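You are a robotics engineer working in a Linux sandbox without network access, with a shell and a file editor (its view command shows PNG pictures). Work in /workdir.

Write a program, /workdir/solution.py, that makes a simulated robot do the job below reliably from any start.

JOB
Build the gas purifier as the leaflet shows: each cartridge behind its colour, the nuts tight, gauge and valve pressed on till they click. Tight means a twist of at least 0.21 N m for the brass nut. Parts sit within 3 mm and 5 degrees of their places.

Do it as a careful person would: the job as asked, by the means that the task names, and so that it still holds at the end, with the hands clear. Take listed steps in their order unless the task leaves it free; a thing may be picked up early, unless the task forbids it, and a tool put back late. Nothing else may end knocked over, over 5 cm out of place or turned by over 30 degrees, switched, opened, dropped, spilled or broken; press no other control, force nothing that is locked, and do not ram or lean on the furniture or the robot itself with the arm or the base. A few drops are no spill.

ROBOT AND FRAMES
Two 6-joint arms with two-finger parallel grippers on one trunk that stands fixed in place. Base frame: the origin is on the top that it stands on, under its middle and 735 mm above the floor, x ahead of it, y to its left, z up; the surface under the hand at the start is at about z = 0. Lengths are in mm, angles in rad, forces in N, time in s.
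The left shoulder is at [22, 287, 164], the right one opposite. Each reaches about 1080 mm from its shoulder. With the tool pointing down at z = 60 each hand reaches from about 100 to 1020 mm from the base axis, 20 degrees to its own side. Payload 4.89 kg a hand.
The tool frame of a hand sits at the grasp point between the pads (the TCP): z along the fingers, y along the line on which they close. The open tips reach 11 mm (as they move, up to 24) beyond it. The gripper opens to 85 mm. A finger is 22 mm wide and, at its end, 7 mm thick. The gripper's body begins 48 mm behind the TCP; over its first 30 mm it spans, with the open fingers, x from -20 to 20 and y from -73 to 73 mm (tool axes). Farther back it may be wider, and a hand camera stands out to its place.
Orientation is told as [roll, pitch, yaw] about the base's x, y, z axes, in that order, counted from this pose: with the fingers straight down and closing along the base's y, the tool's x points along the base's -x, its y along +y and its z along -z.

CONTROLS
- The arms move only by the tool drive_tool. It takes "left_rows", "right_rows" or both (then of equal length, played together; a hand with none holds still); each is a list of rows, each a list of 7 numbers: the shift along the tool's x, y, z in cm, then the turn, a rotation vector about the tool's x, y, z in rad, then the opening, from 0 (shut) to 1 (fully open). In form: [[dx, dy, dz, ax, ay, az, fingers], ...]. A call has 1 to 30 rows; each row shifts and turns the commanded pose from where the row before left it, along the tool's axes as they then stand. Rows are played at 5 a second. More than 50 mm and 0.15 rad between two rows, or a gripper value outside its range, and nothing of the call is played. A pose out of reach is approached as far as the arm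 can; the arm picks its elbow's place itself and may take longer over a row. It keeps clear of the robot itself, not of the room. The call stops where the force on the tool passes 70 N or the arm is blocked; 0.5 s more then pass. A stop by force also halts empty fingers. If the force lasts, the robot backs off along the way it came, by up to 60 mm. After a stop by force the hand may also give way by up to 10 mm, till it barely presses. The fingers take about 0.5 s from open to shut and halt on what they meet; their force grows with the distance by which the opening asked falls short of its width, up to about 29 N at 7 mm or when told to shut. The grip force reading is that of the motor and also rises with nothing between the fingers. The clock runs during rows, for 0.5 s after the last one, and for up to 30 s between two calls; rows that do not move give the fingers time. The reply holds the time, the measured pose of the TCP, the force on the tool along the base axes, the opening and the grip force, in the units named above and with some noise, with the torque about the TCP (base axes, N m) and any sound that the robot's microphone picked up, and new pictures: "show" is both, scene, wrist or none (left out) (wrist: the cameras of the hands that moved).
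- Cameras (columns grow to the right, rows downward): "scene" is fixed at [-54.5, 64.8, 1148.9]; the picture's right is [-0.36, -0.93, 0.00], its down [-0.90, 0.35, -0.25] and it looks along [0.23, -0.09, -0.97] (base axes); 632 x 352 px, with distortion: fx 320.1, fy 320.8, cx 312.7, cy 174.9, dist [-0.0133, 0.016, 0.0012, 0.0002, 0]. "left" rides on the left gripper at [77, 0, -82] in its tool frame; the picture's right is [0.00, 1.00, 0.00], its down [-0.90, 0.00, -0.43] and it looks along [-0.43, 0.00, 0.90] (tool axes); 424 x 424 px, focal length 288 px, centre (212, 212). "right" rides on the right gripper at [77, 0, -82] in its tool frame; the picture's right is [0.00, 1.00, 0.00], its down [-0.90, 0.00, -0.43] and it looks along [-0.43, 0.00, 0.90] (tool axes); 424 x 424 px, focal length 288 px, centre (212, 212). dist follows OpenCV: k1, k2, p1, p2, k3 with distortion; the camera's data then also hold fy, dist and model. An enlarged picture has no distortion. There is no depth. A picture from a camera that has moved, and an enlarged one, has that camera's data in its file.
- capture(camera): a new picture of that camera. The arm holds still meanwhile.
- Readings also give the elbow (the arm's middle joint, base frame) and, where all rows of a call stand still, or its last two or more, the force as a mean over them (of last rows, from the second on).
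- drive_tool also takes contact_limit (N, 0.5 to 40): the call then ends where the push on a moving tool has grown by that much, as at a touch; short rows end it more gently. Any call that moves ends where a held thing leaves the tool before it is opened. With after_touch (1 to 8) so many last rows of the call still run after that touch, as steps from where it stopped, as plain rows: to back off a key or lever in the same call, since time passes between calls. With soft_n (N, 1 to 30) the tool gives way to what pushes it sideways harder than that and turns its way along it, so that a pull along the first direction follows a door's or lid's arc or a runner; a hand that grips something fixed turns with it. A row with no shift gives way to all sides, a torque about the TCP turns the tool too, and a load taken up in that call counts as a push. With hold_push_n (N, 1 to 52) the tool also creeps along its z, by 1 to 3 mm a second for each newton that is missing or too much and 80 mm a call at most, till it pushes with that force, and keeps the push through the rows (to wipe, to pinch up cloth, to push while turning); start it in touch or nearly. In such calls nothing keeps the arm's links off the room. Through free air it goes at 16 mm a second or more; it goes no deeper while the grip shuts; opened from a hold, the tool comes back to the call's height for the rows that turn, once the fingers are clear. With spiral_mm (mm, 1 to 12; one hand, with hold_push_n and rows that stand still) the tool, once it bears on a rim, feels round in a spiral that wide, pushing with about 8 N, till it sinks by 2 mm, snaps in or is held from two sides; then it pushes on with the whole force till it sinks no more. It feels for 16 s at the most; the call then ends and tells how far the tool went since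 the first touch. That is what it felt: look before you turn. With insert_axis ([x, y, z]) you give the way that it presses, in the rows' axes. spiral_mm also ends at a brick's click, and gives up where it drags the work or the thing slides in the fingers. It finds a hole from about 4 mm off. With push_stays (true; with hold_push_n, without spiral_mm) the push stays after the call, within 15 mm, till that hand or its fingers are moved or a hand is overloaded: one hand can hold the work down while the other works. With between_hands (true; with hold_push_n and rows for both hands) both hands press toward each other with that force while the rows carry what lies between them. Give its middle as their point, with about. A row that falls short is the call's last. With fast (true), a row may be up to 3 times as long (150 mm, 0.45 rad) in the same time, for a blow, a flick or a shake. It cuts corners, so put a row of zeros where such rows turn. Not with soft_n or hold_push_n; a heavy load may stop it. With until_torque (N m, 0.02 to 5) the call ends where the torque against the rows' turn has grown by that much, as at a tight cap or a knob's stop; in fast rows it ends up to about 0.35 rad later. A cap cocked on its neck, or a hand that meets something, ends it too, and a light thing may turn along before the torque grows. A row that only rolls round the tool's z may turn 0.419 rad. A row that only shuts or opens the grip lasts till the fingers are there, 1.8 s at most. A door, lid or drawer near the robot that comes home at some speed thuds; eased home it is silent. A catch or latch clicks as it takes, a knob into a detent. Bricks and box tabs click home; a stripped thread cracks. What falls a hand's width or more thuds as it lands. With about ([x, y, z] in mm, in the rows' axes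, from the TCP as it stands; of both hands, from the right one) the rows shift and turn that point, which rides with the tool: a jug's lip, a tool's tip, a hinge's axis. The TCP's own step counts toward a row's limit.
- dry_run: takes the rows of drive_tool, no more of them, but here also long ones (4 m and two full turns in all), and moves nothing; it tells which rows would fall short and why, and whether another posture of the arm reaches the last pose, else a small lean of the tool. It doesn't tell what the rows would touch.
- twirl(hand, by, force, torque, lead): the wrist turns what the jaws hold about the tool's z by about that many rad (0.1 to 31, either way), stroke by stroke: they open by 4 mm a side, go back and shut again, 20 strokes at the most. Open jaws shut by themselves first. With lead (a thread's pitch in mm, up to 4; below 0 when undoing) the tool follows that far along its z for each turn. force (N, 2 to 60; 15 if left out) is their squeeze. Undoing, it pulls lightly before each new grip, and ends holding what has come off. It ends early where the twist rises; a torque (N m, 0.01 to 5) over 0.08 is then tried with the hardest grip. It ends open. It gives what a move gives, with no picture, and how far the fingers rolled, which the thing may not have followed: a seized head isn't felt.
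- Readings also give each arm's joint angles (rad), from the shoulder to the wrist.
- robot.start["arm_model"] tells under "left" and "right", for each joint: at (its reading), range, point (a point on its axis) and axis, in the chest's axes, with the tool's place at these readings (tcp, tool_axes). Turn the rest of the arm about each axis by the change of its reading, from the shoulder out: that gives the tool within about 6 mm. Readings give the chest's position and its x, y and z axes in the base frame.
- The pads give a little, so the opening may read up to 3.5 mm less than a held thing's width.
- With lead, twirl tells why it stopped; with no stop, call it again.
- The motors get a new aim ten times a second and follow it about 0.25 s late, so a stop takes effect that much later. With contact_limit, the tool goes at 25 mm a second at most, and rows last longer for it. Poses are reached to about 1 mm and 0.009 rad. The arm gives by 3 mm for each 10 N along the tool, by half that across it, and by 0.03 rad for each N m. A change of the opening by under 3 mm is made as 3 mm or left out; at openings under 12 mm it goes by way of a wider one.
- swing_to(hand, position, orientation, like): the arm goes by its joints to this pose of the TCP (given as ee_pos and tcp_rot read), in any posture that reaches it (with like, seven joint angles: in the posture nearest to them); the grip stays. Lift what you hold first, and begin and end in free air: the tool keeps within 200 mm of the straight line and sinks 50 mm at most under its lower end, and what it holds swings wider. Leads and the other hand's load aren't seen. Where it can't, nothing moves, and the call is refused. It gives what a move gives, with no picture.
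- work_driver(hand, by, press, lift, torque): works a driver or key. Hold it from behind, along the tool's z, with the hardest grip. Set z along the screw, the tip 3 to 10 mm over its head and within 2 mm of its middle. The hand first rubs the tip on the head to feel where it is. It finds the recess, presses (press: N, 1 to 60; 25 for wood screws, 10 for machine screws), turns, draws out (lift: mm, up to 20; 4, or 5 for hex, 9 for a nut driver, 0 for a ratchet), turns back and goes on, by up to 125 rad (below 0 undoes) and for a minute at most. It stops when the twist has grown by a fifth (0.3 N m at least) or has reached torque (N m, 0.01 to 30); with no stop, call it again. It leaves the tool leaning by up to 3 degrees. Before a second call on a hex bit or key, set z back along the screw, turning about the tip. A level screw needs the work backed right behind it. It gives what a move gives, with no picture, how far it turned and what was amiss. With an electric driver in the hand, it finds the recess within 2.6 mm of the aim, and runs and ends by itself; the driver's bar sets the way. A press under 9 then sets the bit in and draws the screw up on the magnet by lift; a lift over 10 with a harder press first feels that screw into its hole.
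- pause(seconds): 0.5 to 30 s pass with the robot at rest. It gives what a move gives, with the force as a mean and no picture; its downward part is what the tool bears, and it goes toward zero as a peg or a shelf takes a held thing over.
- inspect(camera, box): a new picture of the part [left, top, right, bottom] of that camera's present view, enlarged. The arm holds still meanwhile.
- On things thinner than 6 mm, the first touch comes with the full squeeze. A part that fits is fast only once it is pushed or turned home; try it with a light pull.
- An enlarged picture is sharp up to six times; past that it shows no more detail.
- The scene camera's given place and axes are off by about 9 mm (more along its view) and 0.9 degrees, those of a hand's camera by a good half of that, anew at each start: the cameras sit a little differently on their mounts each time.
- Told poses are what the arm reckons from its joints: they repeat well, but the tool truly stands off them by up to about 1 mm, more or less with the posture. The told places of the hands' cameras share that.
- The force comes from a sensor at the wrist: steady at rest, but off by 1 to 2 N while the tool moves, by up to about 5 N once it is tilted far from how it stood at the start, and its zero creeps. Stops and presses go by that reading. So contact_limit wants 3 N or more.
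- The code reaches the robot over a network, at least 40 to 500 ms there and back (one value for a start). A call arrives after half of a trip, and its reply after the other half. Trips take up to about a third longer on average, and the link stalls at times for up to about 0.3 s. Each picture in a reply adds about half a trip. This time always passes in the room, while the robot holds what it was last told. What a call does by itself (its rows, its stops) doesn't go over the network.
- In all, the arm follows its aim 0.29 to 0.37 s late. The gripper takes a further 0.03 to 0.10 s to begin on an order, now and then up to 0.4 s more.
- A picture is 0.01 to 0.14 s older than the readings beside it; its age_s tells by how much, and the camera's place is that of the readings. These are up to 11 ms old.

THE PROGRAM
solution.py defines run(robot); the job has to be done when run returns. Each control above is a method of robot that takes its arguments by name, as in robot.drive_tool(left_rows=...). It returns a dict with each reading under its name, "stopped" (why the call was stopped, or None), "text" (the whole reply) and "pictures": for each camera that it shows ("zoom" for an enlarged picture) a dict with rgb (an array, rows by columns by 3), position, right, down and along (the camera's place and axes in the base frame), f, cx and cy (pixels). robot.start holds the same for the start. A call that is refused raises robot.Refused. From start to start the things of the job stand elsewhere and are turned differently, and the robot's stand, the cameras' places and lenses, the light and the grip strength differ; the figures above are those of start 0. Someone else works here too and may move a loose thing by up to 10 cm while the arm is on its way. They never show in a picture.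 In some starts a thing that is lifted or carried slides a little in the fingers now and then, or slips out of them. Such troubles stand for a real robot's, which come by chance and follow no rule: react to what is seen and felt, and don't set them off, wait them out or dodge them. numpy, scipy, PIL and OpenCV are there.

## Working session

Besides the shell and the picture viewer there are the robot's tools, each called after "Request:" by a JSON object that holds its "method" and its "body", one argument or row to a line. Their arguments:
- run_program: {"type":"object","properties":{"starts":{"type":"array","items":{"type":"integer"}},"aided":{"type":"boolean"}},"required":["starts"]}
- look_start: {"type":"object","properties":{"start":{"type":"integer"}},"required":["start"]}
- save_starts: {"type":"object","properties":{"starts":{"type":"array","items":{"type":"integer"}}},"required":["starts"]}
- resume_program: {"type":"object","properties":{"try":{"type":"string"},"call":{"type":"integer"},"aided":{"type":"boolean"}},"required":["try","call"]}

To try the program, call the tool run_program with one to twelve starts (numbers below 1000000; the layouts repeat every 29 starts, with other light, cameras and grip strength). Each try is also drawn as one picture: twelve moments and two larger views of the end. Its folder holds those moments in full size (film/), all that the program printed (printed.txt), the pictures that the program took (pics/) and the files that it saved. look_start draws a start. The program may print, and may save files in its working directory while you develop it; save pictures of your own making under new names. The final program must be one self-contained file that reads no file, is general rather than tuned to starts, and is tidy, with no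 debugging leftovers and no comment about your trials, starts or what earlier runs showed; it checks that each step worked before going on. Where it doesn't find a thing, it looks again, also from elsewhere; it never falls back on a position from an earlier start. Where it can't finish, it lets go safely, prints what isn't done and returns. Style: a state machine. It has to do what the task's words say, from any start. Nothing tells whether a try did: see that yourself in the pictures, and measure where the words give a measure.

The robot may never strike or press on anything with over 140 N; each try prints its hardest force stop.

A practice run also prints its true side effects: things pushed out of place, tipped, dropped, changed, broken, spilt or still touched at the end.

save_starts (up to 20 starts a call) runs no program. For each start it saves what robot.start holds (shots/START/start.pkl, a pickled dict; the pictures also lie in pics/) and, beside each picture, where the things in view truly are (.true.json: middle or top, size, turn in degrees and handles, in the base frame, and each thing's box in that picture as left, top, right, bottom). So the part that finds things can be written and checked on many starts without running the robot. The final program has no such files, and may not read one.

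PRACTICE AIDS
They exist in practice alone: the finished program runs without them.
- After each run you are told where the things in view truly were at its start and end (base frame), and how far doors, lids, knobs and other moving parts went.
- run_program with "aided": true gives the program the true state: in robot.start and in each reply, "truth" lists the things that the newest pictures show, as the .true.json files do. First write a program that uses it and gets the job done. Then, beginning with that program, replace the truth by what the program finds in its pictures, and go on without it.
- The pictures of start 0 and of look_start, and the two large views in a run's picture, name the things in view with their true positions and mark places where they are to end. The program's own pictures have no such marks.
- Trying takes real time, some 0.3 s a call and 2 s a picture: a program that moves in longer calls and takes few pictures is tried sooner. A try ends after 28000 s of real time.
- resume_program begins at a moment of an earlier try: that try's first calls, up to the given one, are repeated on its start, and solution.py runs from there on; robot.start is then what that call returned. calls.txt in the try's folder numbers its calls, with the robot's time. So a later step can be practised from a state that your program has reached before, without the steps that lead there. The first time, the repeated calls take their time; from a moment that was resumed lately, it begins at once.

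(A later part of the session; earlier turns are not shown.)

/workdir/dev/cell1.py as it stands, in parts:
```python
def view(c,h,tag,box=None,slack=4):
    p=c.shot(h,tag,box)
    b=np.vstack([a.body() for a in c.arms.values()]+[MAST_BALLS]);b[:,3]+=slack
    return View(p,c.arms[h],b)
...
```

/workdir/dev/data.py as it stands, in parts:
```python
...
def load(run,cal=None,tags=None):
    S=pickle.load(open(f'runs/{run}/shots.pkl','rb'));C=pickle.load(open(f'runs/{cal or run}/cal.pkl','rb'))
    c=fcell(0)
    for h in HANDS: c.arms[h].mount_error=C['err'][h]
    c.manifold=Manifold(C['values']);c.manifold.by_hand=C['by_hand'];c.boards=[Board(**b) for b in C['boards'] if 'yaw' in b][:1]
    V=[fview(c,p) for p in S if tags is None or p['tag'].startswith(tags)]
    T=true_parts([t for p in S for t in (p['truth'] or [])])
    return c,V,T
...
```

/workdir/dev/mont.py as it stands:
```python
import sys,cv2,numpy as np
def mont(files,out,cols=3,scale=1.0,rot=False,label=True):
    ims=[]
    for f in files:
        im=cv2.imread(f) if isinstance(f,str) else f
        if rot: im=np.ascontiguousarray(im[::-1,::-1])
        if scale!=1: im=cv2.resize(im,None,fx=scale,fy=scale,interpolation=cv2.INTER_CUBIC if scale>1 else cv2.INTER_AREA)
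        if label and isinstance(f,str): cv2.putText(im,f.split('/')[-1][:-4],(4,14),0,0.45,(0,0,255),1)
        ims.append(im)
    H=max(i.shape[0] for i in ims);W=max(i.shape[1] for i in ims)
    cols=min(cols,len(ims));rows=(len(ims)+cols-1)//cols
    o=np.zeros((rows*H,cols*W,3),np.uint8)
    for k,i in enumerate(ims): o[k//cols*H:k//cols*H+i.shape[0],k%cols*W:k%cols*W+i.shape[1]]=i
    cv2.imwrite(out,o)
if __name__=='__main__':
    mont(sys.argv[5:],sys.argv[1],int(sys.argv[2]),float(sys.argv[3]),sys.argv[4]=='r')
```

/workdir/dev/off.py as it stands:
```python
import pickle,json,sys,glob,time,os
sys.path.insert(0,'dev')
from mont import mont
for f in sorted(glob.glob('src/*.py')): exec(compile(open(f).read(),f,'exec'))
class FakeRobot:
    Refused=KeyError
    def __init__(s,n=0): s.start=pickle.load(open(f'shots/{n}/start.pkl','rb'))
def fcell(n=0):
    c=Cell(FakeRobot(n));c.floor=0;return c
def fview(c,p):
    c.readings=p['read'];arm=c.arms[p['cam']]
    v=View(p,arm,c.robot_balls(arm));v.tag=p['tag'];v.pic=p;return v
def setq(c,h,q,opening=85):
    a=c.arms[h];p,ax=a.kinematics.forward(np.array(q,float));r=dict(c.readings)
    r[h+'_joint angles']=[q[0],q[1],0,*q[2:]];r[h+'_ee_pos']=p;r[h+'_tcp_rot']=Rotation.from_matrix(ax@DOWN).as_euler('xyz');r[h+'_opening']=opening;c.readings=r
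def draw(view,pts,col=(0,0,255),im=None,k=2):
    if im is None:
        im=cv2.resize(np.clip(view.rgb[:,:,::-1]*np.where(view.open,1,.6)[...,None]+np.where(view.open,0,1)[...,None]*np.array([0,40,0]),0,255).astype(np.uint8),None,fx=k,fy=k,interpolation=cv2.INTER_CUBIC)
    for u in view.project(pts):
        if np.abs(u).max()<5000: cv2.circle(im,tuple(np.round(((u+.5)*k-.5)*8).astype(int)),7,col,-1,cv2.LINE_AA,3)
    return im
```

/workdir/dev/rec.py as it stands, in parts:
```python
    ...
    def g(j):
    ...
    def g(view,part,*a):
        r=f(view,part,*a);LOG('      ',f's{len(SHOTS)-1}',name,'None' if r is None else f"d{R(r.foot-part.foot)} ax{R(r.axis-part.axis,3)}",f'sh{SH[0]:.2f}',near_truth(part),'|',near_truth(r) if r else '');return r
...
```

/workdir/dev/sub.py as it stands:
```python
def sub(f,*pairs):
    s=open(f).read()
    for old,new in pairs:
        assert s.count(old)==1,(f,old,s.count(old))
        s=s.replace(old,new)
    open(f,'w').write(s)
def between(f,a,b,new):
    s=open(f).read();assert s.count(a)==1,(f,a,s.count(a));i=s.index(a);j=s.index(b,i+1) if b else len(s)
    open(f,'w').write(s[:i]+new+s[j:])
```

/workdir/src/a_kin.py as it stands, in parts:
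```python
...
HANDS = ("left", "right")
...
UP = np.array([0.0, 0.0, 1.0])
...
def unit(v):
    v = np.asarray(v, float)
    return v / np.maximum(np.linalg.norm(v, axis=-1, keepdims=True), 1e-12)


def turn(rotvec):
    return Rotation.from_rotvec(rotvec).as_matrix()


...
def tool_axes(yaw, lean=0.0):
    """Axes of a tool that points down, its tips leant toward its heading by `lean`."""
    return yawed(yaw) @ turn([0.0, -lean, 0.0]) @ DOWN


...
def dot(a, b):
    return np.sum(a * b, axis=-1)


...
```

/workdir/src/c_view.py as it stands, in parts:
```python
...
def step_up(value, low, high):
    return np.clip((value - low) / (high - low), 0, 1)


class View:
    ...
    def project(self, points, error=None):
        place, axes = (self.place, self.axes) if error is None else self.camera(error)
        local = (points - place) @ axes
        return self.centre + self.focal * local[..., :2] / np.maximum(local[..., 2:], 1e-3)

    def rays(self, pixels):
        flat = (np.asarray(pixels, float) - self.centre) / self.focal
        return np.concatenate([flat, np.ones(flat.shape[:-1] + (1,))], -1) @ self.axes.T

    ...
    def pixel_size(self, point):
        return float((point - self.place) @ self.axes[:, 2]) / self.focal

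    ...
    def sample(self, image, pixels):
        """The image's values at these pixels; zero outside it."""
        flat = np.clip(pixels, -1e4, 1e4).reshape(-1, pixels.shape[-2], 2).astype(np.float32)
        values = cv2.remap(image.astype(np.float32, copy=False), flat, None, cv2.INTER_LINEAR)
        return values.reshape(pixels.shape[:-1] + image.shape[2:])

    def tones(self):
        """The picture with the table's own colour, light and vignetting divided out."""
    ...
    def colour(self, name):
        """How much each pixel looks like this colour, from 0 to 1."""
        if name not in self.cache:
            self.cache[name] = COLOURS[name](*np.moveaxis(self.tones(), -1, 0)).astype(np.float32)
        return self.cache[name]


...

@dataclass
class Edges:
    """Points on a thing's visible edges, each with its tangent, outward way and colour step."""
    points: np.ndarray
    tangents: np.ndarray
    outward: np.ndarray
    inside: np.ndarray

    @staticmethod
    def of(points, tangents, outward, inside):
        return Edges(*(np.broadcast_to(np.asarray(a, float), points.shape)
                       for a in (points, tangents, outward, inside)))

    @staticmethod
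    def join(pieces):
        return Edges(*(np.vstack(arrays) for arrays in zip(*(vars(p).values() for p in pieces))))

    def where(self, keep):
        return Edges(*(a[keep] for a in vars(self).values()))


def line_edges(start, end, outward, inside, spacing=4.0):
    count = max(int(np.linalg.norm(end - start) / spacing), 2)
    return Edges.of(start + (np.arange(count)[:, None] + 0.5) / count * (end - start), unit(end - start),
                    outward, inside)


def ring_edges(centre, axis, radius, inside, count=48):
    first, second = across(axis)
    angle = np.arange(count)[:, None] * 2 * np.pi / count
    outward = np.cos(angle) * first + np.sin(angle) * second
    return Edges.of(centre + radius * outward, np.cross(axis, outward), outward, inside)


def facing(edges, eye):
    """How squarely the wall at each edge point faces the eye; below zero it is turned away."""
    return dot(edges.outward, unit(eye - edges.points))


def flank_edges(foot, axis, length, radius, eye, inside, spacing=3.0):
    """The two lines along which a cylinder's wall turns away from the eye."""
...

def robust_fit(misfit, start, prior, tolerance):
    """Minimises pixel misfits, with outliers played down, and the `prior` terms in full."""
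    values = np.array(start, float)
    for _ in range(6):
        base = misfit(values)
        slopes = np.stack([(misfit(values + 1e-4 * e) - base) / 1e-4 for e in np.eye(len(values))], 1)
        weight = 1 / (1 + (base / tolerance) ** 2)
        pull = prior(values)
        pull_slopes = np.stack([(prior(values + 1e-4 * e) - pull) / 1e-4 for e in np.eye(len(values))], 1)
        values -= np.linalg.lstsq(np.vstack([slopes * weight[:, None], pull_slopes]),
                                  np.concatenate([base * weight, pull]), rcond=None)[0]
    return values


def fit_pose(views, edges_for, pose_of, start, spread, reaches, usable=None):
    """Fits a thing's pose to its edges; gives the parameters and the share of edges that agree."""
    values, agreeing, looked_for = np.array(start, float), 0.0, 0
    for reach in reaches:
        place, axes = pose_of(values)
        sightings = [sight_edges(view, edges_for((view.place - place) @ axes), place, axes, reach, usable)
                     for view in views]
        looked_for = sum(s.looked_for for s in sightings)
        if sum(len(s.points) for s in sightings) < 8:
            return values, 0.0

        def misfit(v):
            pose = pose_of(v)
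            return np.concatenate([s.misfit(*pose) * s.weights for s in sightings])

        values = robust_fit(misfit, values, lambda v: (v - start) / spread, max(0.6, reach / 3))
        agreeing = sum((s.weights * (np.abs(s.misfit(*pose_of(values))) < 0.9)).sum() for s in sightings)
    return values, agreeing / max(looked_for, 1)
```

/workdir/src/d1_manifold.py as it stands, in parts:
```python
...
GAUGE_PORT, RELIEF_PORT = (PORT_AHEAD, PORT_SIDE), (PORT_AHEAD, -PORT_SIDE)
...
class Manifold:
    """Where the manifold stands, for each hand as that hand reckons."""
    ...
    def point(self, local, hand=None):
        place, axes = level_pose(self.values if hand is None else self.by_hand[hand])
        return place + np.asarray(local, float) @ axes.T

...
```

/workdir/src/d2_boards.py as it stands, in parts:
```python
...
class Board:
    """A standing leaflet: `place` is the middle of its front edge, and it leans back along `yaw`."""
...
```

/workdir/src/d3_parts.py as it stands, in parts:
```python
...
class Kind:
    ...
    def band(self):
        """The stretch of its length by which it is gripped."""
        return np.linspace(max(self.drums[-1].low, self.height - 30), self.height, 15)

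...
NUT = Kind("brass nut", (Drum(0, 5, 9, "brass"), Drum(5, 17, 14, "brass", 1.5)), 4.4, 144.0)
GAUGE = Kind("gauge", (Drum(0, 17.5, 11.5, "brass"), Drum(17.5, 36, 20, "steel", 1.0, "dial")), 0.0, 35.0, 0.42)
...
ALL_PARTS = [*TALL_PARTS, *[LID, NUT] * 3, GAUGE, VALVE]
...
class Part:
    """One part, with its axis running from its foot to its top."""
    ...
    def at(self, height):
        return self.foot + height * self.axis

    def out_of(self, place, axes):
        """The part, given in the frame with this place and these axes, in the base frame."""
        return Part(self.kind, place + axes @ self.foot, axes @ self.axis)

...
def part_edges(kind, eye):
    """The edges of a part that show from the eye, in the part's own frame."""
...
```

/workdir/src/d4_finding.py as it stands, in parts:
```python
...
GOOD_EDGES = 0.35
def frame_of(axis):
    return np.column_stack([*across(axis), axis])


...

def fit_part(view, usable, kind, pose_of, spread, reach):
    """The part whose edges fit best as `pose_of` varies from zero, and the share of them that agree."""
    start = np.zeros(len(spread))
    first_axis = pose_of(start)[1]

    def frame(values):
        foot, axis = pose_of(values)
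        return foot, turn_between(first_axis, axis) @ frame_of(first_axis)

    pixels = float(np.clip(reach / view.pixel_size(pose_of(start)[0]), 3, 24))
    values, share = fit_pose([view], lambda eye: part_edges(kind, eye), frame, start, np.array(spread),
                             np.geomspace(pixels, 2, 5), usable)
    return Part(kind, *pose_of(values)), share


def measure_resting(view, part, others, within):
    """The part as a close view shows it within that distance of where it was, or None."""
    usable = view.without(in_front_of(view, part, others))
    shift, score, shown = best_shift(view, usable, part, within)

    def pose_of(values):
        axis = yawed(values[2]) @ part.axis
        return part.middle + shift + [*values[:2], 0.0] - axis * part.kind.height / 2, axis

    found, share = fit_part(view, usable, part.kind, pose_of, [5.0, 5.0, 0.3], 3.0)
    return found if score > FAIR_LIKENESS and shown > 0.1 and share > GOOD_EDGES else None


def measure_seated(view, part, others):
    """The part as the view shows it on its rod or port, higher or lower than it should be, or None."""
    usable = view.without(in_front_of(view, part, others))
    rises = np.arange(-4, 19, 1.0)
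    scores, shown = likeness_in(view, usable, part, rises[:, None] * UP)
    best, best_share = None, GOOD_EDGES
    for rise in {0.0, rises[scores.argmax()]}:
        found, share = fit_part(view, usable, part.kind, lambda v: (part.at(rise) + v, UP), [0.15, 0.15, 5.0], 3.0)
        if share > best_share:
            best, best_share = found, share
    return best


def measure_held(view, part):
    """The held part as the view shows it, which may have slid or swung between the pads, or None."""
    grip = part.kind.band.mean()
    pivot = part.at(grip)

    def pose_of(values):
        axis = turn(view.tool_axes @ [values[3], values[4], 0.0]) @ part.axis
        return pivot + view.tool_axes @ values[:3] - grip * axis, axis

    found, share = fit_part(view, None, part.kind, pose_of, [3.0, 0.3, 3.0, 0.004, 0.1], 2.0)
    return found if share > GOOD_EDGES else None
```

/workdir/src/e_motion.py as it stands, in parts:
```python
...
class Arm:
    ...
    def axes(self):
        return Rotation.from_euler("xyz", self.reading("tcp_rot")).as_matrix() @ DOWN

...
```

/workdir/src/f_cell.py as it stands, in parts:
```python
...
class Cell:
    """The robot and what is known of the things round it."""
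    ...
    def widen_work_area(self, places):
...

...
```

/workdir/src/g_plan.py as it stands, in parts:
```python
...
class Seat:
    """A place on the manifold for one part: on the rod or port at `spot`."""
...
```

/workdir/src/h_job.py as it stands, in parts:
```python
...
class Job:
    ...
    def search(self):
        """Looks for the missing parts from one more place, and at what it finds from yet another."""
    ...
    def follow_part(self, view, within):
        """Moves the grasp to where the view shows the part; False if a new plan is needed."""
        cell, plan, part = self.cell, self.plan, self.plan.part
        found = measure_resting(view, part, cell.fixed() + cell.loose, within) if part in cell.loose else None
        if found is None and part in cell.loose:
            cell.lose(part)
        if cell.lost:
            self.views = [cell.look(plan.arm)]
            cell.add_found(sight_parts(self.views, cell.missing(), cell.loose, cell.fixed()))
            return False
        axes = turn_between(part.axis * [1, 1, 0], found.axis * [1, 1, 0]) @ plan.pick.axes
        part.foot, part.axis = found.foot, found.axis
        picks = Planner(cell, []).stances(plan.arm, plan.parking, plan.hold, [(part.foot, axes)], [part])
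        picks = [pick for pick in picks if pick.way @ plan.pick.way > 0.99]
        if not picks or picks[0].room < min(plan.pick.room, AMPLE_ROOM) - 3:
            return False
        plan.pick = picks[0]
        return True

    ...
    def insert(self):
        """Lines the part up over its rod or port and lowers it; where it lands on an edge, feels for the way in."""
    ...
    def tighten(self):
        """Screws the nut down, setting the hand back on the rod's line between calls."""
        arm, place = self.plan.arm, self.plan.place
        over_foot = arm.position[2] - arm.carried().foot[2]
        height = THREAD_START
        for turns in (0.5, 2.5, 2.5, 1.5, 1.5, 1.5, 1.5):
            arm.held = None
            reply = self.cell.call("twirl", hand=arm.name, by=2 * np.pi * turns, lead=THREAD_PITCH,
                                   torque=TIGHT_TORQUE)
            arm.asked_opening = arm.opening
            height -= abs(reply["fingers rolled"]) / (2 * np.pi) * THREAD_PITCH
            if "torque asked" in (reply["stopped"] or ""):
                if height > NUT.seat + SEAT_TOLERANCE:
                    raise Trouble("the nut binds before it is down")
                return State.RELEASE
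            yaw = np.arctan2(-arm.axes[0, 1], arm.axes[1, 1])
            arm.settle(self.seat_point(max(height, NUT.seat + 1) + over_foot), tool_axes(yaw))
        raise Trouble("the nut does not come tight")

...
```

```bash
cd /workdir && cat > dev/an.py <<'E'
"""anomalies of runs: python dev/an.py 023"""
import sys,re,glob,ast
for d in sorted(glob.glob(f'runs/{sys.argv[1]}*'),key=lambda s:int(s.split('start')[-1])):
    try: L=open(d+'/log.txt').read().split('\n')
    except OSError: continue
    print('==',d,L[-2].split()[1] if len(L)>1 else '')
    out=[]
    for l in L:
        s=l.strip()
        m=re.match(r's\d+ measure_(\w+) (None|d(\[.*?\]) ax(\[.*?\])) sh([\d.]+)(.*)',s)
        if m:
            errs=[ast.literal_eval(e) for e in re.findall(r'err (\[.*?\])',m[6])];tl=re.findall(r'tilt (\d+)',m[6])
            bad=m[2]=='None' or float(m[5])<0.42
            if m[2]!='None':
                dd=max(map(abs,ast.literal_eval(m[3])))
                bad|=dd>(6 if m[1]=='resting' else 2.0)
                if errs: bad|=max(map(abs,errs[-1]))>1.7 or (m[1]!='resting' and (max(map(abs,errs[0]))>1.7 or int(tl[0])in range(3,80)))
            if bad: out.append('   '+s.replace('measure_','').replace(' ax[0.0, 0.0, 0.0]','').replace(', ',','))
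            continue
        if 'twirl' in s and ('torque asked' in s or "['fingers rolled" in s or '[]' in s) or 'heard: snap' in s: continue
        if re.match(r'\d+ t\d+ s\d+ ',s):
            st=s.split()[3];cpu=int(s.split()[4][3:])
            if st in('search>CHOOSE','approach>CHOOSE') or st.startswith('recover') or cpu>45 or (st=='choose>APPROACH' and (' left ' in s or not s.endswith(')') or min(map(int,re.search(r' r(\d+)/(\d+)',s).groups()))<8) and len(sys.argv)>2) or st=='choose>WITHDRAW': out.append(s.replace(', ',',')[:170])
            continue
        if s: out.append(s.replace('; the commanded pose is now the measured one','').replace(', ',',')[:200])
    print('\n'.join(out))
E
python dev/an.py 023 | tail -n +8; sed -n '142,151p' runs/023_start8/calls.txt | cut -c1-250; grep -E "twirl|tighten|press|snap" runs/023_start27/log.txt | cut -c1-200 | tail -12
```

```text
   s51 held d[-0.2,-0.8,-2.0] ax[0.014,0.026,-0.0] sh0.64 err [0.4,0.8,2.6] tilt 1 | err [0.7,1.1,0.6] tilt 1
   s88 resting None sh0.32 err [0.6,-0.5,-0.5] tilt 0 |
309 t613 s87 approach>CHOOSE cpu0 nut[380.6,-327.5,0.0] lost [] last nut[381.4,-328.0,0.0]
   s91 resting None sh0.31 err [0.7,-0.1,-0.5] tilt 0 |
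315 t621 s90 approach>CHOOSE cpu0 nut[380.7,-327.1,0.0] lost [] last nut[380.0,-328.0,0.0]
   s94 resting None sh0.34 err [0.6,-0.3,-0.5] tilt 0 |
321 t627 s93 approach>CHOOSE cpu0 nut[380.6,-327.3,0.0] lost [] last nut[380.0,-328.0,0.0]
   s97 resting d[0.2,-0.5,0.0] sh0.35 err [0.3,-0.3,-0.5] tilt 0 | err [0.5,-0.8,-0.5] tilt 0
   s100 seated None sh0.27 err [0.0,-0.3,0.0] tilt 0 |
   s104 held d[0.8,1.3,-0.2] ax[-0.052,-0.09,-0.005] sh0.45 err [-0.1,-0.7,2.5] tilt 1 | err [0.3,-0.1,2.2] tilt 1
   s106 resting d[-0.2,-0.4,0.0] sh0.39 err [0.2,0.1,-0.5] tilt 0 | err [-0.0,-0.3,-0.5] tilt 0
   s109 seated d[0.1,-0.0,0.4] sh0.40 err [0.1,-0.3,0.0] tilt 0 | err [0.1,-0.3,0.5] tilt 0
   s111 resting None sh0.32 err [-0.2,-0.2,-0.5] tilt 0 |
407 t1118 s110 approach>CHOOSE cpu0 nut[251.8,-345.2,0.0] lost [] last nut[252.0,-345.4,0.0]
   s114 resting None sh0.28 err [-0.2,-0.1,-0.5] tilt 0 |
413 t1128 s113 approach>CHOOSE cpu0 nut[251.8,-345.1,0.0] lost [] last nut[252.0,-345.4,0.0]
   s117 resting d[0.4,0.1,0.0] sh0.37 err [-0.3,-0.2,-0.5] tilt 0 | err [0.0,-0.1,-0.5] tilt 0
   s118 held d[-1.7,-0.4,3.0] ax[0.063,0.017,-0.002] sh0.37 err [0.0,-0.3,-0.5] tilt 0 | err [-1.2,-0.6,2.5] tilt 0
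   s119 held d[-1.8,-0.2,2.6] ax[0.082,0.0,-0.004] sh0.50 err [0.5,0.3,-0.2] tilt 0 | err [-0.7,0.1,2.4] tilt 0
   s121 resting None sh0.31 err [0.5,-0.5,-0.5] tilt 0 |
439 t1168 s120 approach>CHOOSE cpu0 nut[319.5,-340.5,0.0] lost [] last nut[318.6,-340.0,0.0]
   s124 resting None sh0.33 err [0.4,-0.2,-0.5] tilt 0 |
445 t1173 s123 approach>CHOOSE cpu0 nut[319.4,-340.2,0.0] lost [] last nut[318.6,-340.0,0.0]
   s127 resting None sh0.29 err [0.5,-0.1,-0.5] tilt 0 |
451 t1180 s126 approach>CHOOSE cpu0 nut[319.5,-340.1,0.0] lost [] last nut[318.6,-340.0,0.0]
   s130 resting None sh0.32 err [0.6,-0.1,-0.5] tilt 0 |
457 t1186 s129 approach>CHOOSE cpu0 nut[319.6,-340.1,0.0] lost [] last nut[318.6,-340.0,0.0]
   s133 resting d[-0.3,0.1,0.0] sh0.36 err [0.5,0.0,-0.5] tilt 0 | err [0.3,0.1,-0.5] tilt 0
474 drive_tool 1208.1 stopped in row 3 (right hand): the held thing left the tool []
468 t1198 grasp TROUBLE the brass nut slipped out of the fingers
474 t1208 s135 recover>CHOOSE cpu0
477 t1212 s135 search>CHOOSE cpu1 target [319.0,-340.0,25.0] last nut[321.4,-340.0,0.0] missing []
   s138 resting None sh0.35 err [-0.1,-0.0,-0.5] tilt 0 |
481 t1220 s137 approach>CHOOSE cpu0 nut[320.9,-340.0,0.0] lost [] last nut[321.4,-340.0,0.0]
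   s141 resting d[0.5,0.1,0.0] sh0.36 err [-0.2,-0.2,-0.5] tilt 0 | err [0.3,-0.1,-0.5] tilt 0
   s144 seated None sh0.33 err [0.1,-0.3,0.0] tilt 0 |
   s146 resting d[0.8,-0.8,0.0] sh0.40 err [-1.3,1.1,0.0] tilt 0 | err [-0.5,0.2,0.0] tilt 0
   s147 held d[3.8,0.3,-2.2] ax[-0.048,-0.012,-0.001] sh0.66 err [-0.5,0.1,0.1] tilt 0 | err [2.5,0.3,-2.1] tilt 0
   s149 seated d[0.1,0.0,-0.1] sh0.36 err [0.0,-0.3,-0.5] tilt 0 | err [0.1,-0.3,-0.5] tilt 0
== runs/023_start27 t1334
   s43 seated d[-0.2,0.5,-0.9] sh0.83 err [0.8,0.5,-0.9] tilt 0 | err [0.5,1.0,-1.8] tilt 0
   s48 seated d[-0.0,-0.1,-1.4] sh0.83 err [0.8,1.5,-0.9] tilt 0 | err [0.7,1.5,-2.2] tilt 0
   s72 held d[-0.1,0.3,0.0] ax[0.0,0.002,0.0] sh0.71 err [-0.3,1.6,-0.1] tilt 0 | err [-0.4,1.9,-0.1] tilt 0
   s73 seated d[-0.1,0.2,2.2] sh0.36 err [-0.2,-0.5,-1.4] tilt 0 | err [-0.3,-0.3,0.8] tilt 0
   s80 resting None sh0.29 err [-0.1,0.9,-0.5] tilt 0 |
267 t509 s79 approach>CHOOSE cpu0 nut[293.9,-274.1,0.0] lost [] last nut[293.2,-274.8,0.0]
   s83 resting d[-0.4,-0.0,0.0] sh0.40 err [0.3,0.9,-0.5] tilt 0 | err [-0.1,0.8,-0.5] tilt 0
   s86 seated None sh0.32 err [-0.2,0.5,-0.4] tilt 0 |
   s88 resting d[-0.3,0.7,0.0] sh0.38 err [-0.3,-0.2,-0.5] tilt 0 | err [-0.7,0.5,-0.5] tilt 0
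   s92 resting d[-0.3,-0.4,0.0] sh0.37 err [-0.1,0.9,-0.5] tilt 0 | err [-0.4,0.5,-0.5] tilt 0
   s95 seated None sh0.26 err [-0.2,0.5,-0.4] tilt 0 |
   s98 held d[0.8,1.9,-3.6] ax[-0.056,-0.096,-0.006] sh0.58 err [0.4,1.0,0.3] tilt 0 | err [0.8,2.0,-3.3] tilt 0
   s99 held None sh0.35 err [1.2,0.4,0.9] tilt 1 |
   s101 resting d[-0.1,-0.3,0.0] sh0.36 err [0.2,0.1,-0.5] tilt 0 | err [0.1,-0.2,-0.5] tilt 0
   s104 seated None sh0.29 err [-0.2,0.5,-0.4] tilt 0 |
   s117 held d[0.1,0.2,-2.0] ax[-0.019,-0.0,-0.0] sh0.83 err [-0.5,0.8,2.3] tilt 0 | err [-0.8,1.1,0.3] tilt 0
480 drive_tool 1314.6 stopped in row 10 (right hand): it sank and bears again,or is held from two sides ['the right tool went since the first touch: [-1.9,1.3,-3.3]']
142 310.3 s drive_tool
143 317.2 s drive_tool
144 319.4 s drive_tool
145 324.5 s drive_tool
146 325.7 s drive_tool
147 327.4 s drive_tool
148 337.4 s drive_tool
149 338.6 s drive_tool
150 340.4 s drive_tool
151 342.3 s drive_tool
     345 twirl 922.3  ['fingers rolled: 15.708', 'strokes: 7']
     347 twirl 950.8 the twist at the wrist rose to the torque asked for ['fingers rolled: 3.822', 'strokes: 4']
337 t775 s95 tighten>RELEASE cpu0 
     392 twirl 1029.6  ['fingers rolled: 3.142', 'strokes: 3']
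     394 twirl 1093.4  ['fingers rolled: 15.708', 'strokes: 7']
     396 twirl 1156.9  ['fingers rolled: 15.708', 'strokes: 7']
     398 twirl 1185.5 the twist at the wrist rose to the torque asked for ['fingers rolled: 3.944', 'strokes: 4']
391 t1012 s104 tighten>RELEASE cpu0 
     422 drive_tool 1220.1  ['heard: snap']
421 t1217 s109 press>RELEASE cpu0 gauge[240.8, -29.7, 35.2] F[3.9, 0.2, -4.7]
     483 drive_tool 1319.9  ['heard: snap']
482 t1317 s118 press>RELEASE cpu0 valve[239.9, -110.0, 36.9][-0.009, 0.032, 0.999] F[3.4, -0.4, -5.3]
```

```bash
cd /workdir && cat > dev/rl.py <<'E'
exec(open('dev/off.py').read())
KINDS={k.name:k for k in ALL_PARTS}
def rec(run): return pickle.load(open(f'runs/{run}/rec.pkl','rb'))
def restore(c,s,read=True):
    pp=lambda L:[Part(KINDS[n],f.copy(),a.copy()) for n,f,a in L]
    c.loose,c.fitted,c.lost=pp(s['loose']),pp(s['fitted']),pp(s['lost']);c.boards=[Board(**b) for b in s['boards']]
    c.manifold=Manifold(s['man'][0]);c.manifold.by_hand=s['man'][1]
    for h in HANDS: c.arms[h].mount_error=s['err'][h]
    c.work_places=[];c.widen_work_area(s['work']);c.bare_table=s['bare'].astype(float);c.floor=s['floor']
    if read: c.readings=s['read']
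    return s['steps'] and [[Seat(KINDS[n],sp,d) for n,sp,d in st] for st in s['steps']]
def cell_at(R,k):
    r=FakeRobot.__new__(FakeRobot);r.start=R['start'];c=Cell(r);c.steps=restore(c,R['states'][k]);return c
def shot(R,k):
    p=dict(R['shots'][k]);p['rgb']=cv2.imdecode(p['rgb'],1)
    c=cell_at(R,max([i for i,s in enumerate(R['states']) if s['call']<p['call']] or [0]))
    c.arms[p['cam']].mount_error=p['err'];v=fview(c,p)
    v.held=p['held'] and Part(KINDS[p['held'][0]],*p['held'][1:]).out_of(v.tool_place,v.tool_axes)
    return c,v
def true_part(v,part):
    T=[t for t in v.pic['truth'] or [] if part.kind.name.split()[-1] in t['name'] and 'centre' in t]
    return min(T,key=lambda t:np.linalg.norm(np.array(t['centre'])-part.middle),default=None)
def show(v,part=None,k=1.4):
    if part is None: return draw(v,np.zeros((0,3)),k=k)
    F=frame_of(part.axis);e=part_edges(part.kind,(v.place-part.foot)@F)
    return draw(v,part.foot+e.points@F.T,k=k)
E
cat > /tmp/t.py <<'E'
exec(open('dev/rl.py').read())
R=rec('023_start8');ims=[]
for k in (97,103,104,100,147,149):
    c,v=shot(R,k)
    p=v.held or (Part(NUT,c.manifold.point([0,80,144],'right'),UP) if k==100 else Part(GAUGE,c.manifold.point([*GAUGE_PORT,35],'right'),UP) if k==149 else Part(NUT,np.array([380.4,-327.6,0]),UP))
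    print(v.rgb.shape,v.pixel_size(p.middle));ims.append(show(v,p,k=560/v.rgb.shape[0]))
mont(ims,'v/a.png',3)
E
python /tmp/t.py
```

```text
(424, 424, 3) 0.13352330604095658
(424, 424, 3) 0.12494254540129919
(424, 424, 3) 0.12494254540129922
(424, 424, 3) 0.15224243782230948
(424, 424, 3) 0.17906343087602417
(424, 424, 3) 0.2006388220864808
```

View /workdir/v/a.png

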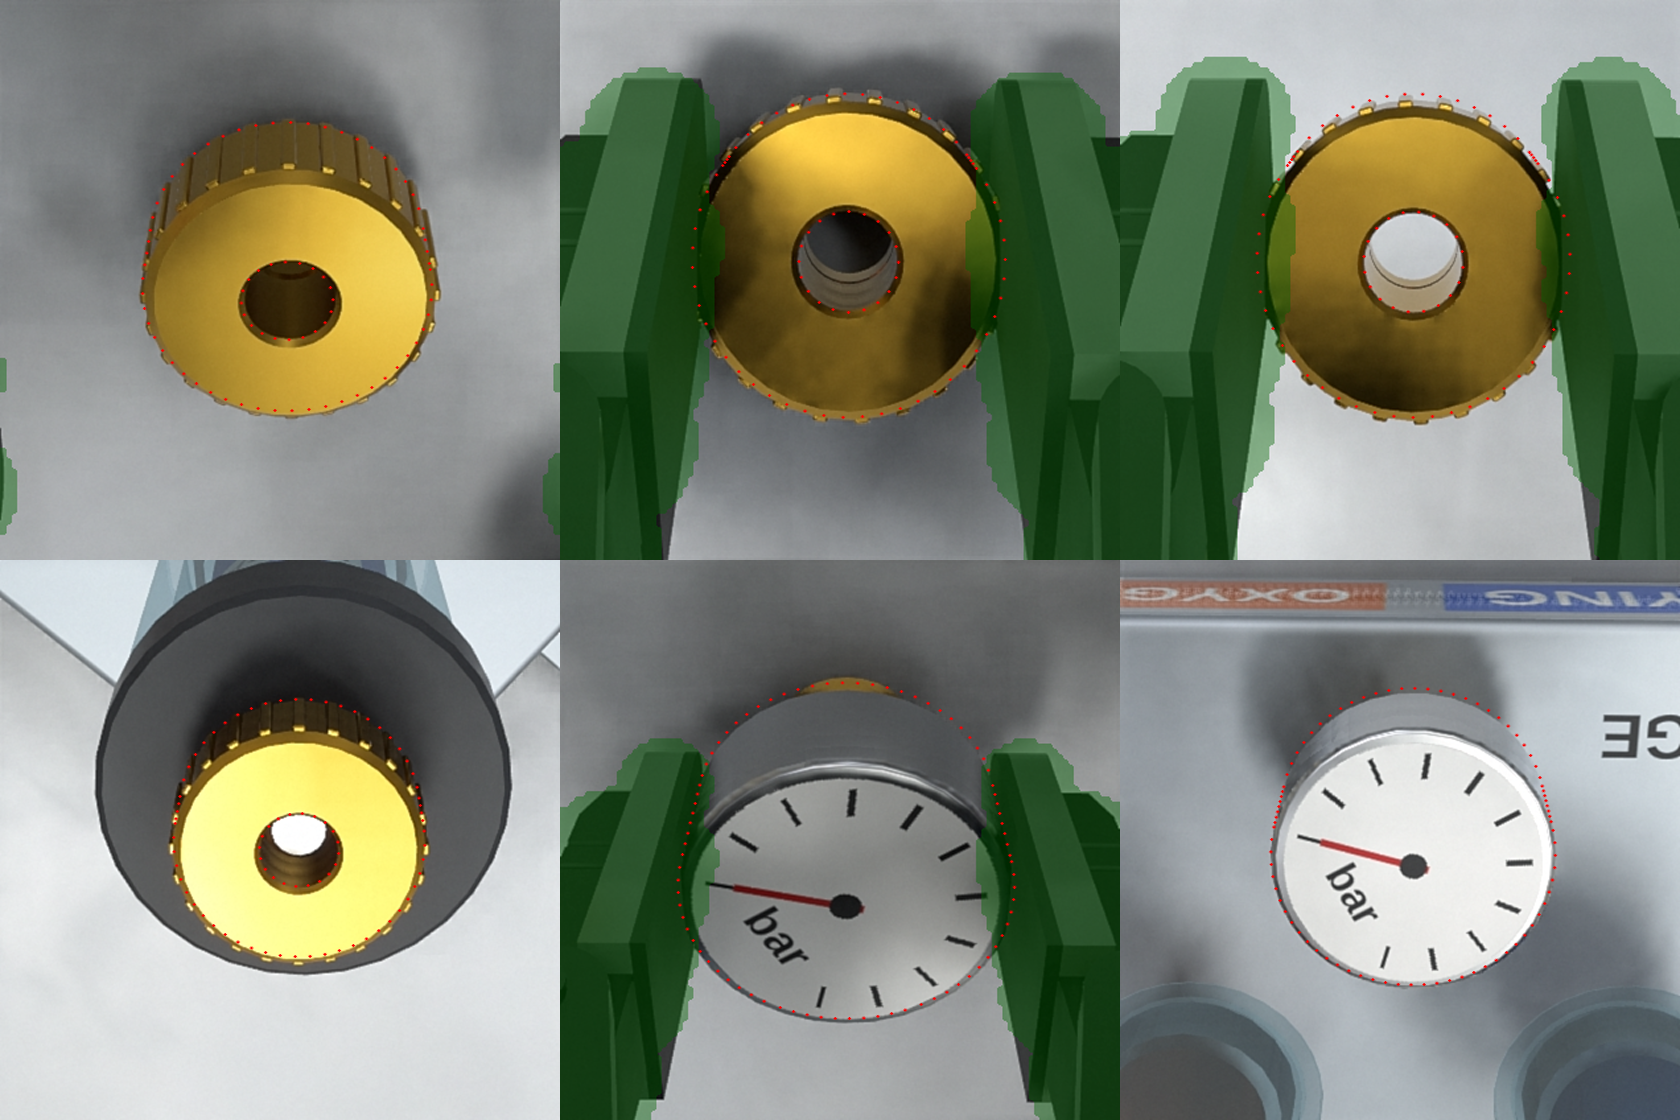

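```bash
cd /workdir && cat > /tmp/e.py <<'E'
import sys;sys.path.insert(0,'dev')
from sub import *
between('src/c_view.py','@dataclass\nclass Sighting','def robust_fit','''@dataclass
class Sighting:
    """Where the edge points of a thing (in its own frame) were found in a view."""
    view: View
    edges: Edges
    pixels: np.ndarray
    normals: np.ndarray
    weights: np.ndarray
    looked_for: int

    def misfit(self, place, axes, error=None):
        return dot(self.view.project(place + self.edges.points @ axes.T, error) - self.pixels, self.normals)


def sight_edges(view, edges, place, axes, reach, usable=None):
    """Looks `reach` pixels to both sides of each edge point for the step in colour."""
    points = place + edges.points @ axes.T
    pixels = view.project(points)
    along = unit(view.project(points + 0.2 * edges.tangents @ axes.T) - pixels)
    normals = along[:, ::-1] * [1, -1]
    normals *= np.sign(dot(normals, view.project(points + 0.2 * edges.outward @ axes.T) - pixels) + 1e-12)[:, None]
    offsets = np.arange(-reach - 1, reach + 1.01, 0.5)
    lines = pixels[:, None] + offsets[:, None] * normals[:, None]
    seen = np.zeros(len(points), bool)
    if len(points):
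        seen = (view.sample(view.open if usable is None else usable, lines) > 0.99).all(1)
    if not seen.any():
        return Sighting(view, edges.where(seen), np.zeros((0, 2)), np.zeros((0, 2)), np.zeros(0), 0)
    lines, along, inside = lines[seen], along[seen], edges.inside[seen]
    profile = np.mean([view.sample(view.tones(), lines + k * along[:, None]) for k in (-1.0, 0.0, 1.0)], 0)
    fall = profile[:, :-2] - profile[:, 2:]
    strength = np.where(inside.any(1)[:, None], dot(fall, inside[:, None]), np.linalg.norm(fall, axis=2) / 1.7)
    offsets = offsets[1:-1]
    peaks = (strength[:, 1:-1] >= strength[:, :-2]) & (strength[:, 1:-1] > strength[:, 2:])
    rating = np.where(peaks, strength[:, 1:-1], -1) * np.exp(-0.5 * (offsets[1:-1] / reach) ** 2)
    best, rows = rating.argmax(1) + 1, np.arange(len(rating))
    before, peak, after = (strength[rows, best + k] for k in (-1, 0, 1))
    found = offsets[best] + 0.25 * (before - after) / np.minimum(before - 2 * peak + after, -1e-9)
    good = (rating.max(1) > 0) & (peak > 0.008)
    return Sighting(view, edges.where(seen).where(good), (pixels[seen] + found[:, None] * normals[seen])[good],
                    normals[seen][good], np.sqrt(step_up(peak[good], 0.0, 0.06)), int(seen.sum()))


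''')
sub('src/c_view.py',("if sum(len(s.points) for s in sightings) < 8:","if sum(len(s.pixels) for s in sightings) < 8:"),
("(np.abs(s.misfit(*pose_of(values))) < 0.9)","(np.abs(s.misfit(*pose_of(values))) < 0.45 * reach)"))
sub('src/d4_finding.py',('''    pixels = float(np.clip(reach / view.pixel_size(pose_of(start)[0]), 3, 24))
    values, share = fit_pose([view], lambda eye: part_edges(kind, eye), frame, start, np.array(spread),
                             np.geomspace(pixels, 2, 5), usable)
''','''    reaches = np.maximum(np.geomspace(3.0, 0.9, 5) / view.pixel_size(pose_of(start)[0]), np.linspace(3, 2, 5))
    values, share = fit_pose([view], lambda eye: part_edges(kind, eye), frame, start, np.array(spread), reaches,
                             usable)
'''),("pose_of, spread, reach):","pose_of, spread):"),("[5.0, 5.0, 0.3], 3.0)","[5.0, 5.0, 0.3])"),("[0.15, 0.15, 5.0], 3.0)","[0.15, 0.15, 5.0])"))
between('src/d4_finding.py','def measure_held(',None,'''class Grip:
    """A held part and its edges just as they showed when it was taken, in the tool frame."""

    def __init__(self, view, held):
        self.held, frame = held, frame_of(held.axis)
        model = part_edges(held.kind, ((view.place - view.tool_place) @ view.tool_axes - held.foot) @ frame)
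        model = Edges(held.foot + model.points @ frame.T, model.tangents @ frame.T, model.outward @ frame.T,
                      model.inside)
        sighting = sight_edges(view, model, view.tool_place, view.tool_axes, 1.3 / view.pixel_size(view.tool_place))
        self.edges = sighting.edges
        depths = (view.tool_place + self.edges.points @ view.tool_axes.T - view.place) @ view.axes[:, 2:]
        self.edges.points = (view.place + depths * view.rays(sighting.pixels) - view.tool_place) @ view.tool_axes

    def measure(self, view):
        """The part as it lies between the pads now, having slid down or swung, or None."""
        down, pivot = unit(-UP @ view.tool_axes * [1, 0, 1]), self.held.at(self.held.kind.band.mean())

        def motion(values):
            swing = turn([0.0, values[2], 0.0])
            return pivot - swing @ pivot + values[0] * down + values[1] * np.cross(down, [0.0, 1.0, 0.0]), swing

        def pose_of(values):
            shift, swing = motion(values)
            return view.tool_place + view.tool_axes @ shift, view.tool_axes @ swing

        reaches = np.maximum(np.geomspace(1.6, 0.3, 5) / view.pixel_size(view.tool_place), 2.0)
        best, best_share = None, GOOD_EDGES
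        for slid, swung in product((0.0, 3.0, 6.0, 10.0, -3.0), (0.0, -0.12, 0.12)):
            values, share = fit_pose([view], lambda eye: self.edges, pose_of, np.array([slid, 0.0, swung]),
                                     np.array([3.0, 0.15, 0.02]), reaches)
            if share > best_share:
                best, best_share = self.held.out_of(*motion(values)), 1.15 * share
        self.share = best_share
        return best
''')
E
python /tmp/e.py; cat > dev/t_held.py <<'E'
exec(open('dev/rl.py').read())
for run in sys.argv[1:]:
    R=rec(run)
    for k,p in enumerate(R['shots']):
        if p['held'] is None: continue
        c,v=shot(R,k);held=Part(KINDS[p['held'][0]],*p['held'][1:])
        if p['tag']=='grasp': g=Grip(v,held);t0=true_part(v,v.held);e0=t0 and np.array(t0['centre'])-v.held.middle;continue
        t=time.time();m=g.measure(v);h0=g.held.out_of(v.tool_place,v.tool_axes);tr=true_part(v,h0)
        if m: m=m.out_of(v.tool_place,v.tool_axes)
        print(k,held.kind.name[:7],'true',tr and ((np.array(tr['centre'])-h0.middle).round(1),tr['tilt']),'seen',m and ((m.middle-h0.middle).round(1),round(np.degrees(np.linalg.norm(m.axis-h0.axis)),1)),round(g.share/1.15,2),f'{time.time()-t:.1f}s')
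E
python dev/t_held.py 023_start8 023_start27 | sed 's/array//g;s/np.float64//g'
```

```text
40 carbon  true (([-0.1,  0. , -0.3]), 1) seen (([ 0., -0., -0.]), (0.1)) 0.9 0.3s
45 oxygen  true (([-0.1, -0.7, -0.1]), 1) seen (([ 0.1,  0. , -0. ]), (0.1)) 0.93 0.3s
50 drying  true (([-0. , -0.5, -0.5]), 1) seen (([-0.1, -0.1, -1.3]), (0.3)) 0.94 0.3s
51 drying  true (([-0.4, -0.7, -2.6]), 1) seen (([-0.2, -0.4, -2.4]), (0.8)) 0.97 0.3s
55 drying  true (([-0.8,  0.3,  0. ]), 1) seen (([0., 0., 0.]), (0.1)) 0.97 0.3s
60 sleeve true (([ 0.1, -0.3, -0.1]), 1) seen (([ 0.1,  0.1, -0.1]), (0.1)) 0.53 0.3s
65 sleeve true (([-0. ,  0.2, -0.1]), 0) seen (([ 0.1,  0.1, -0.1]), (0.1)) 0.57 0.3s
70 sleeve true (([0.1, 0.7, 0.2]), 0) seen (([ 0.,  0., -0.]), (0.0)) 0.56 0.3s
75 lid true (([-0.5, -0.2, -0.6]), 1) seen (([0., 0., 0.]), (0.2)) 0.9 0.2s
80 lid true (([-0.1, -0.3,  0.1]), 0) seen (([ 0.,  0., -0.]), (0.0)) 0.89 0.3s
85 lid true (([ 0. , -0.2, -0.5]), 0) seen (([ 0. ,  0. , -0.1]), (0.0)) 0.89 0.3s
99 brass n true (([-0. , -0.6, -0. ]), 0) seen (([ 0.1,  0.1, -0.1]), (0.1)) 0.95 0.2s
104 brass n true (([ 0.1,  0.7, -2.5]), 1) seen (([ 0. ,  0.1, -0.3]), (1.0)) 0.61 0.3s
108 brass n true (([0.5, 0.1, 0.5]), 1) seen (([ 0.1,  0. , -0.1]), (0.4)) 0.8 0.2s
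119 brass n true (([-0.5, -0.3,  0.2]), 0) seen (([ 0.1,  0. , -0.3]), (0.1)) 0.78 0.2s
143 brass n true (([0.2, 0. , 0.6]), 2) seen (([ 0.1, -0.1, -0.1]), (0.1)) 0.9 0.2s
148 gauge true (([ 0.1,  0.1, -0.1]), 0) seen (([-0. , -0. , -0.1]), (0.1)) 0.94 0.2s
153 relief  true (([ 0.2,  0.3, -0.8]), 0) seen (([ 0. ,  0. , -0.1]), (0.0)) 0.92 0.2s
37 carbon  true (([-0.5, -0.6, -0.2]), 1) seen (([ 0.,  0., -0.]), (0.0)) 0.93 0.3s
42 oxygen  true (([-0.1, -1. , -0.5]), 0) seen (([0., 0., 0.]), (0.1)) 0.97 0.3s
47 drying  true (([-0.3, -1. , -0.3]), 1) seen (([ 0.,  0., -0.]), (0.1)) 0.96 0.3s
52 sleeve true (([ 0.4, -0.3, -0.3]), 0) seen (([ 0.1,  0.1, -0.1]), (0.1)) 0.61 0.4s
57 sleeve true (([ 0.5, -0.2, -0.2]), 0) seen (([0.1, 0.2, 0. ]), (0.3)) 0.66 0.4s
62 sleeve true (([-0.1, -0.8,  0.2]), 0) seen (([ 0. ,  0.1, -0. ]), (0.0)) 0.45 0.4s
67 lid true (([-0.7, -0.3,  0.5]), 0) seen (([ 0.,  0., -0.]), (0.2)) 0.87 0.2s
72 lid true (([ 0.3, -1.5,  0.1]), 0) seen (([0., 0., 0.]), (0.1)) 0.92 0.2s
77 lid true (([ 0. , -0.8,  0.5]), 0) seen (([ 0.,  0., -0.]), (0.0)) 0.69 0.3s
85 brass n true (([ 0.4, -0.7, -0.3]), 0) seen (([ 0.1,  0.1, -0.1]), (0.1)) 0.9 0.2s
90 brass n true (([-0.3, -0.3,  1.2]), 0) seen (([ 0.1,  0.1, -0.1]), (0.2)) 0.98 0.3s
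94 brass n true (([-0.5, -0.2,  0.1]), 0) seen (([ 0.1,  0.1, -0.1]), (0.3)) 0.93 0.2s
99 brass n true (([-1.2, -0.4, -0.9]), 1) seen (([ 0.1,  0. , -0.3]), (0.3)) 0.58 0.3s
103 brass n true (([-0.8,  0. ,  0.9]), 0) seen (([ 0.1,  0.1, -0. ]), (0.2)) 0.85 0.2s
108 gauge true (([-1. , -0.6, -0.5]), 0) seen (([ 0., -0.,  0.]), (0.0)) 0.9 0.3s
113 relief  true (([-0.2, -0.4,  0. ]), 1) seen (([-0. , -0. ,  0.1]), (0.1)) 0.81 0.3s
117 relief  true (([ 0.5, -0.8, -2.3]), 0) seen (([ 0.1,  0. , -2.4]), (0.3)) 0.93 0.3s
```

```bash
cd /workdir && cat > /tmp/t.py <<'E'
exec(open('dev/rl.py').read())
fp=fit_pose
def fit_pose(*a):
    r=fp(*a);print(a[3],r[0].round(2),round(r[1],2));return r
ims=[]
for run,k0,k1 in(('023_start8',103,104),('023_start27',98,99)):
    R=rec(run);c,v=shot(R,k0);p=R['shots'][k0];g=Grip(v,Part(KINDS[p['held'][0]],*p['held'][1:]))
    ims.append(draw(v,v.tool_place+g.edges.points@v.tool_axes.T,k=1.8))
    c,v=shot(R,k1);g.measure(v);ims.append(draw(v,v.tool_place+g.edges.points@v.tool_axes.T,k=1.8))
mont(ims,'v/a.png',2)
E
python /tmp/t.py | awk 'NR%3==1'
```

```text
[0. 0. 0.] [0.31 0.14 0.02] 0.61
[3. 0. 0.] [0.38 0.16 0.02] 0.61
[6. 0. 0.] [0.48 0.18 0.02] 0.61
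[10.  0.  0.] [ 1.22e+01 -1.00e-02 -0.00e+00] 0.15
[-3.  0.  0.] [0.24 0.12 0.02] 0.59
[0. 0. 0.] [ 0.32  0.09 -0.01] 0.58
[3. 0. 0.] [ 0.34  0.1  -0.  ] 0.6
[6. 0. 0.] [ 0.35  0.11 -0.  ] 0.58
[10.  0.  0.] [ 1.025e+01  4.000e-02 -1.000e-02] 0.4
[-3.  0.  0.] [ 0.28  0.08 -0.01] 0.58
```

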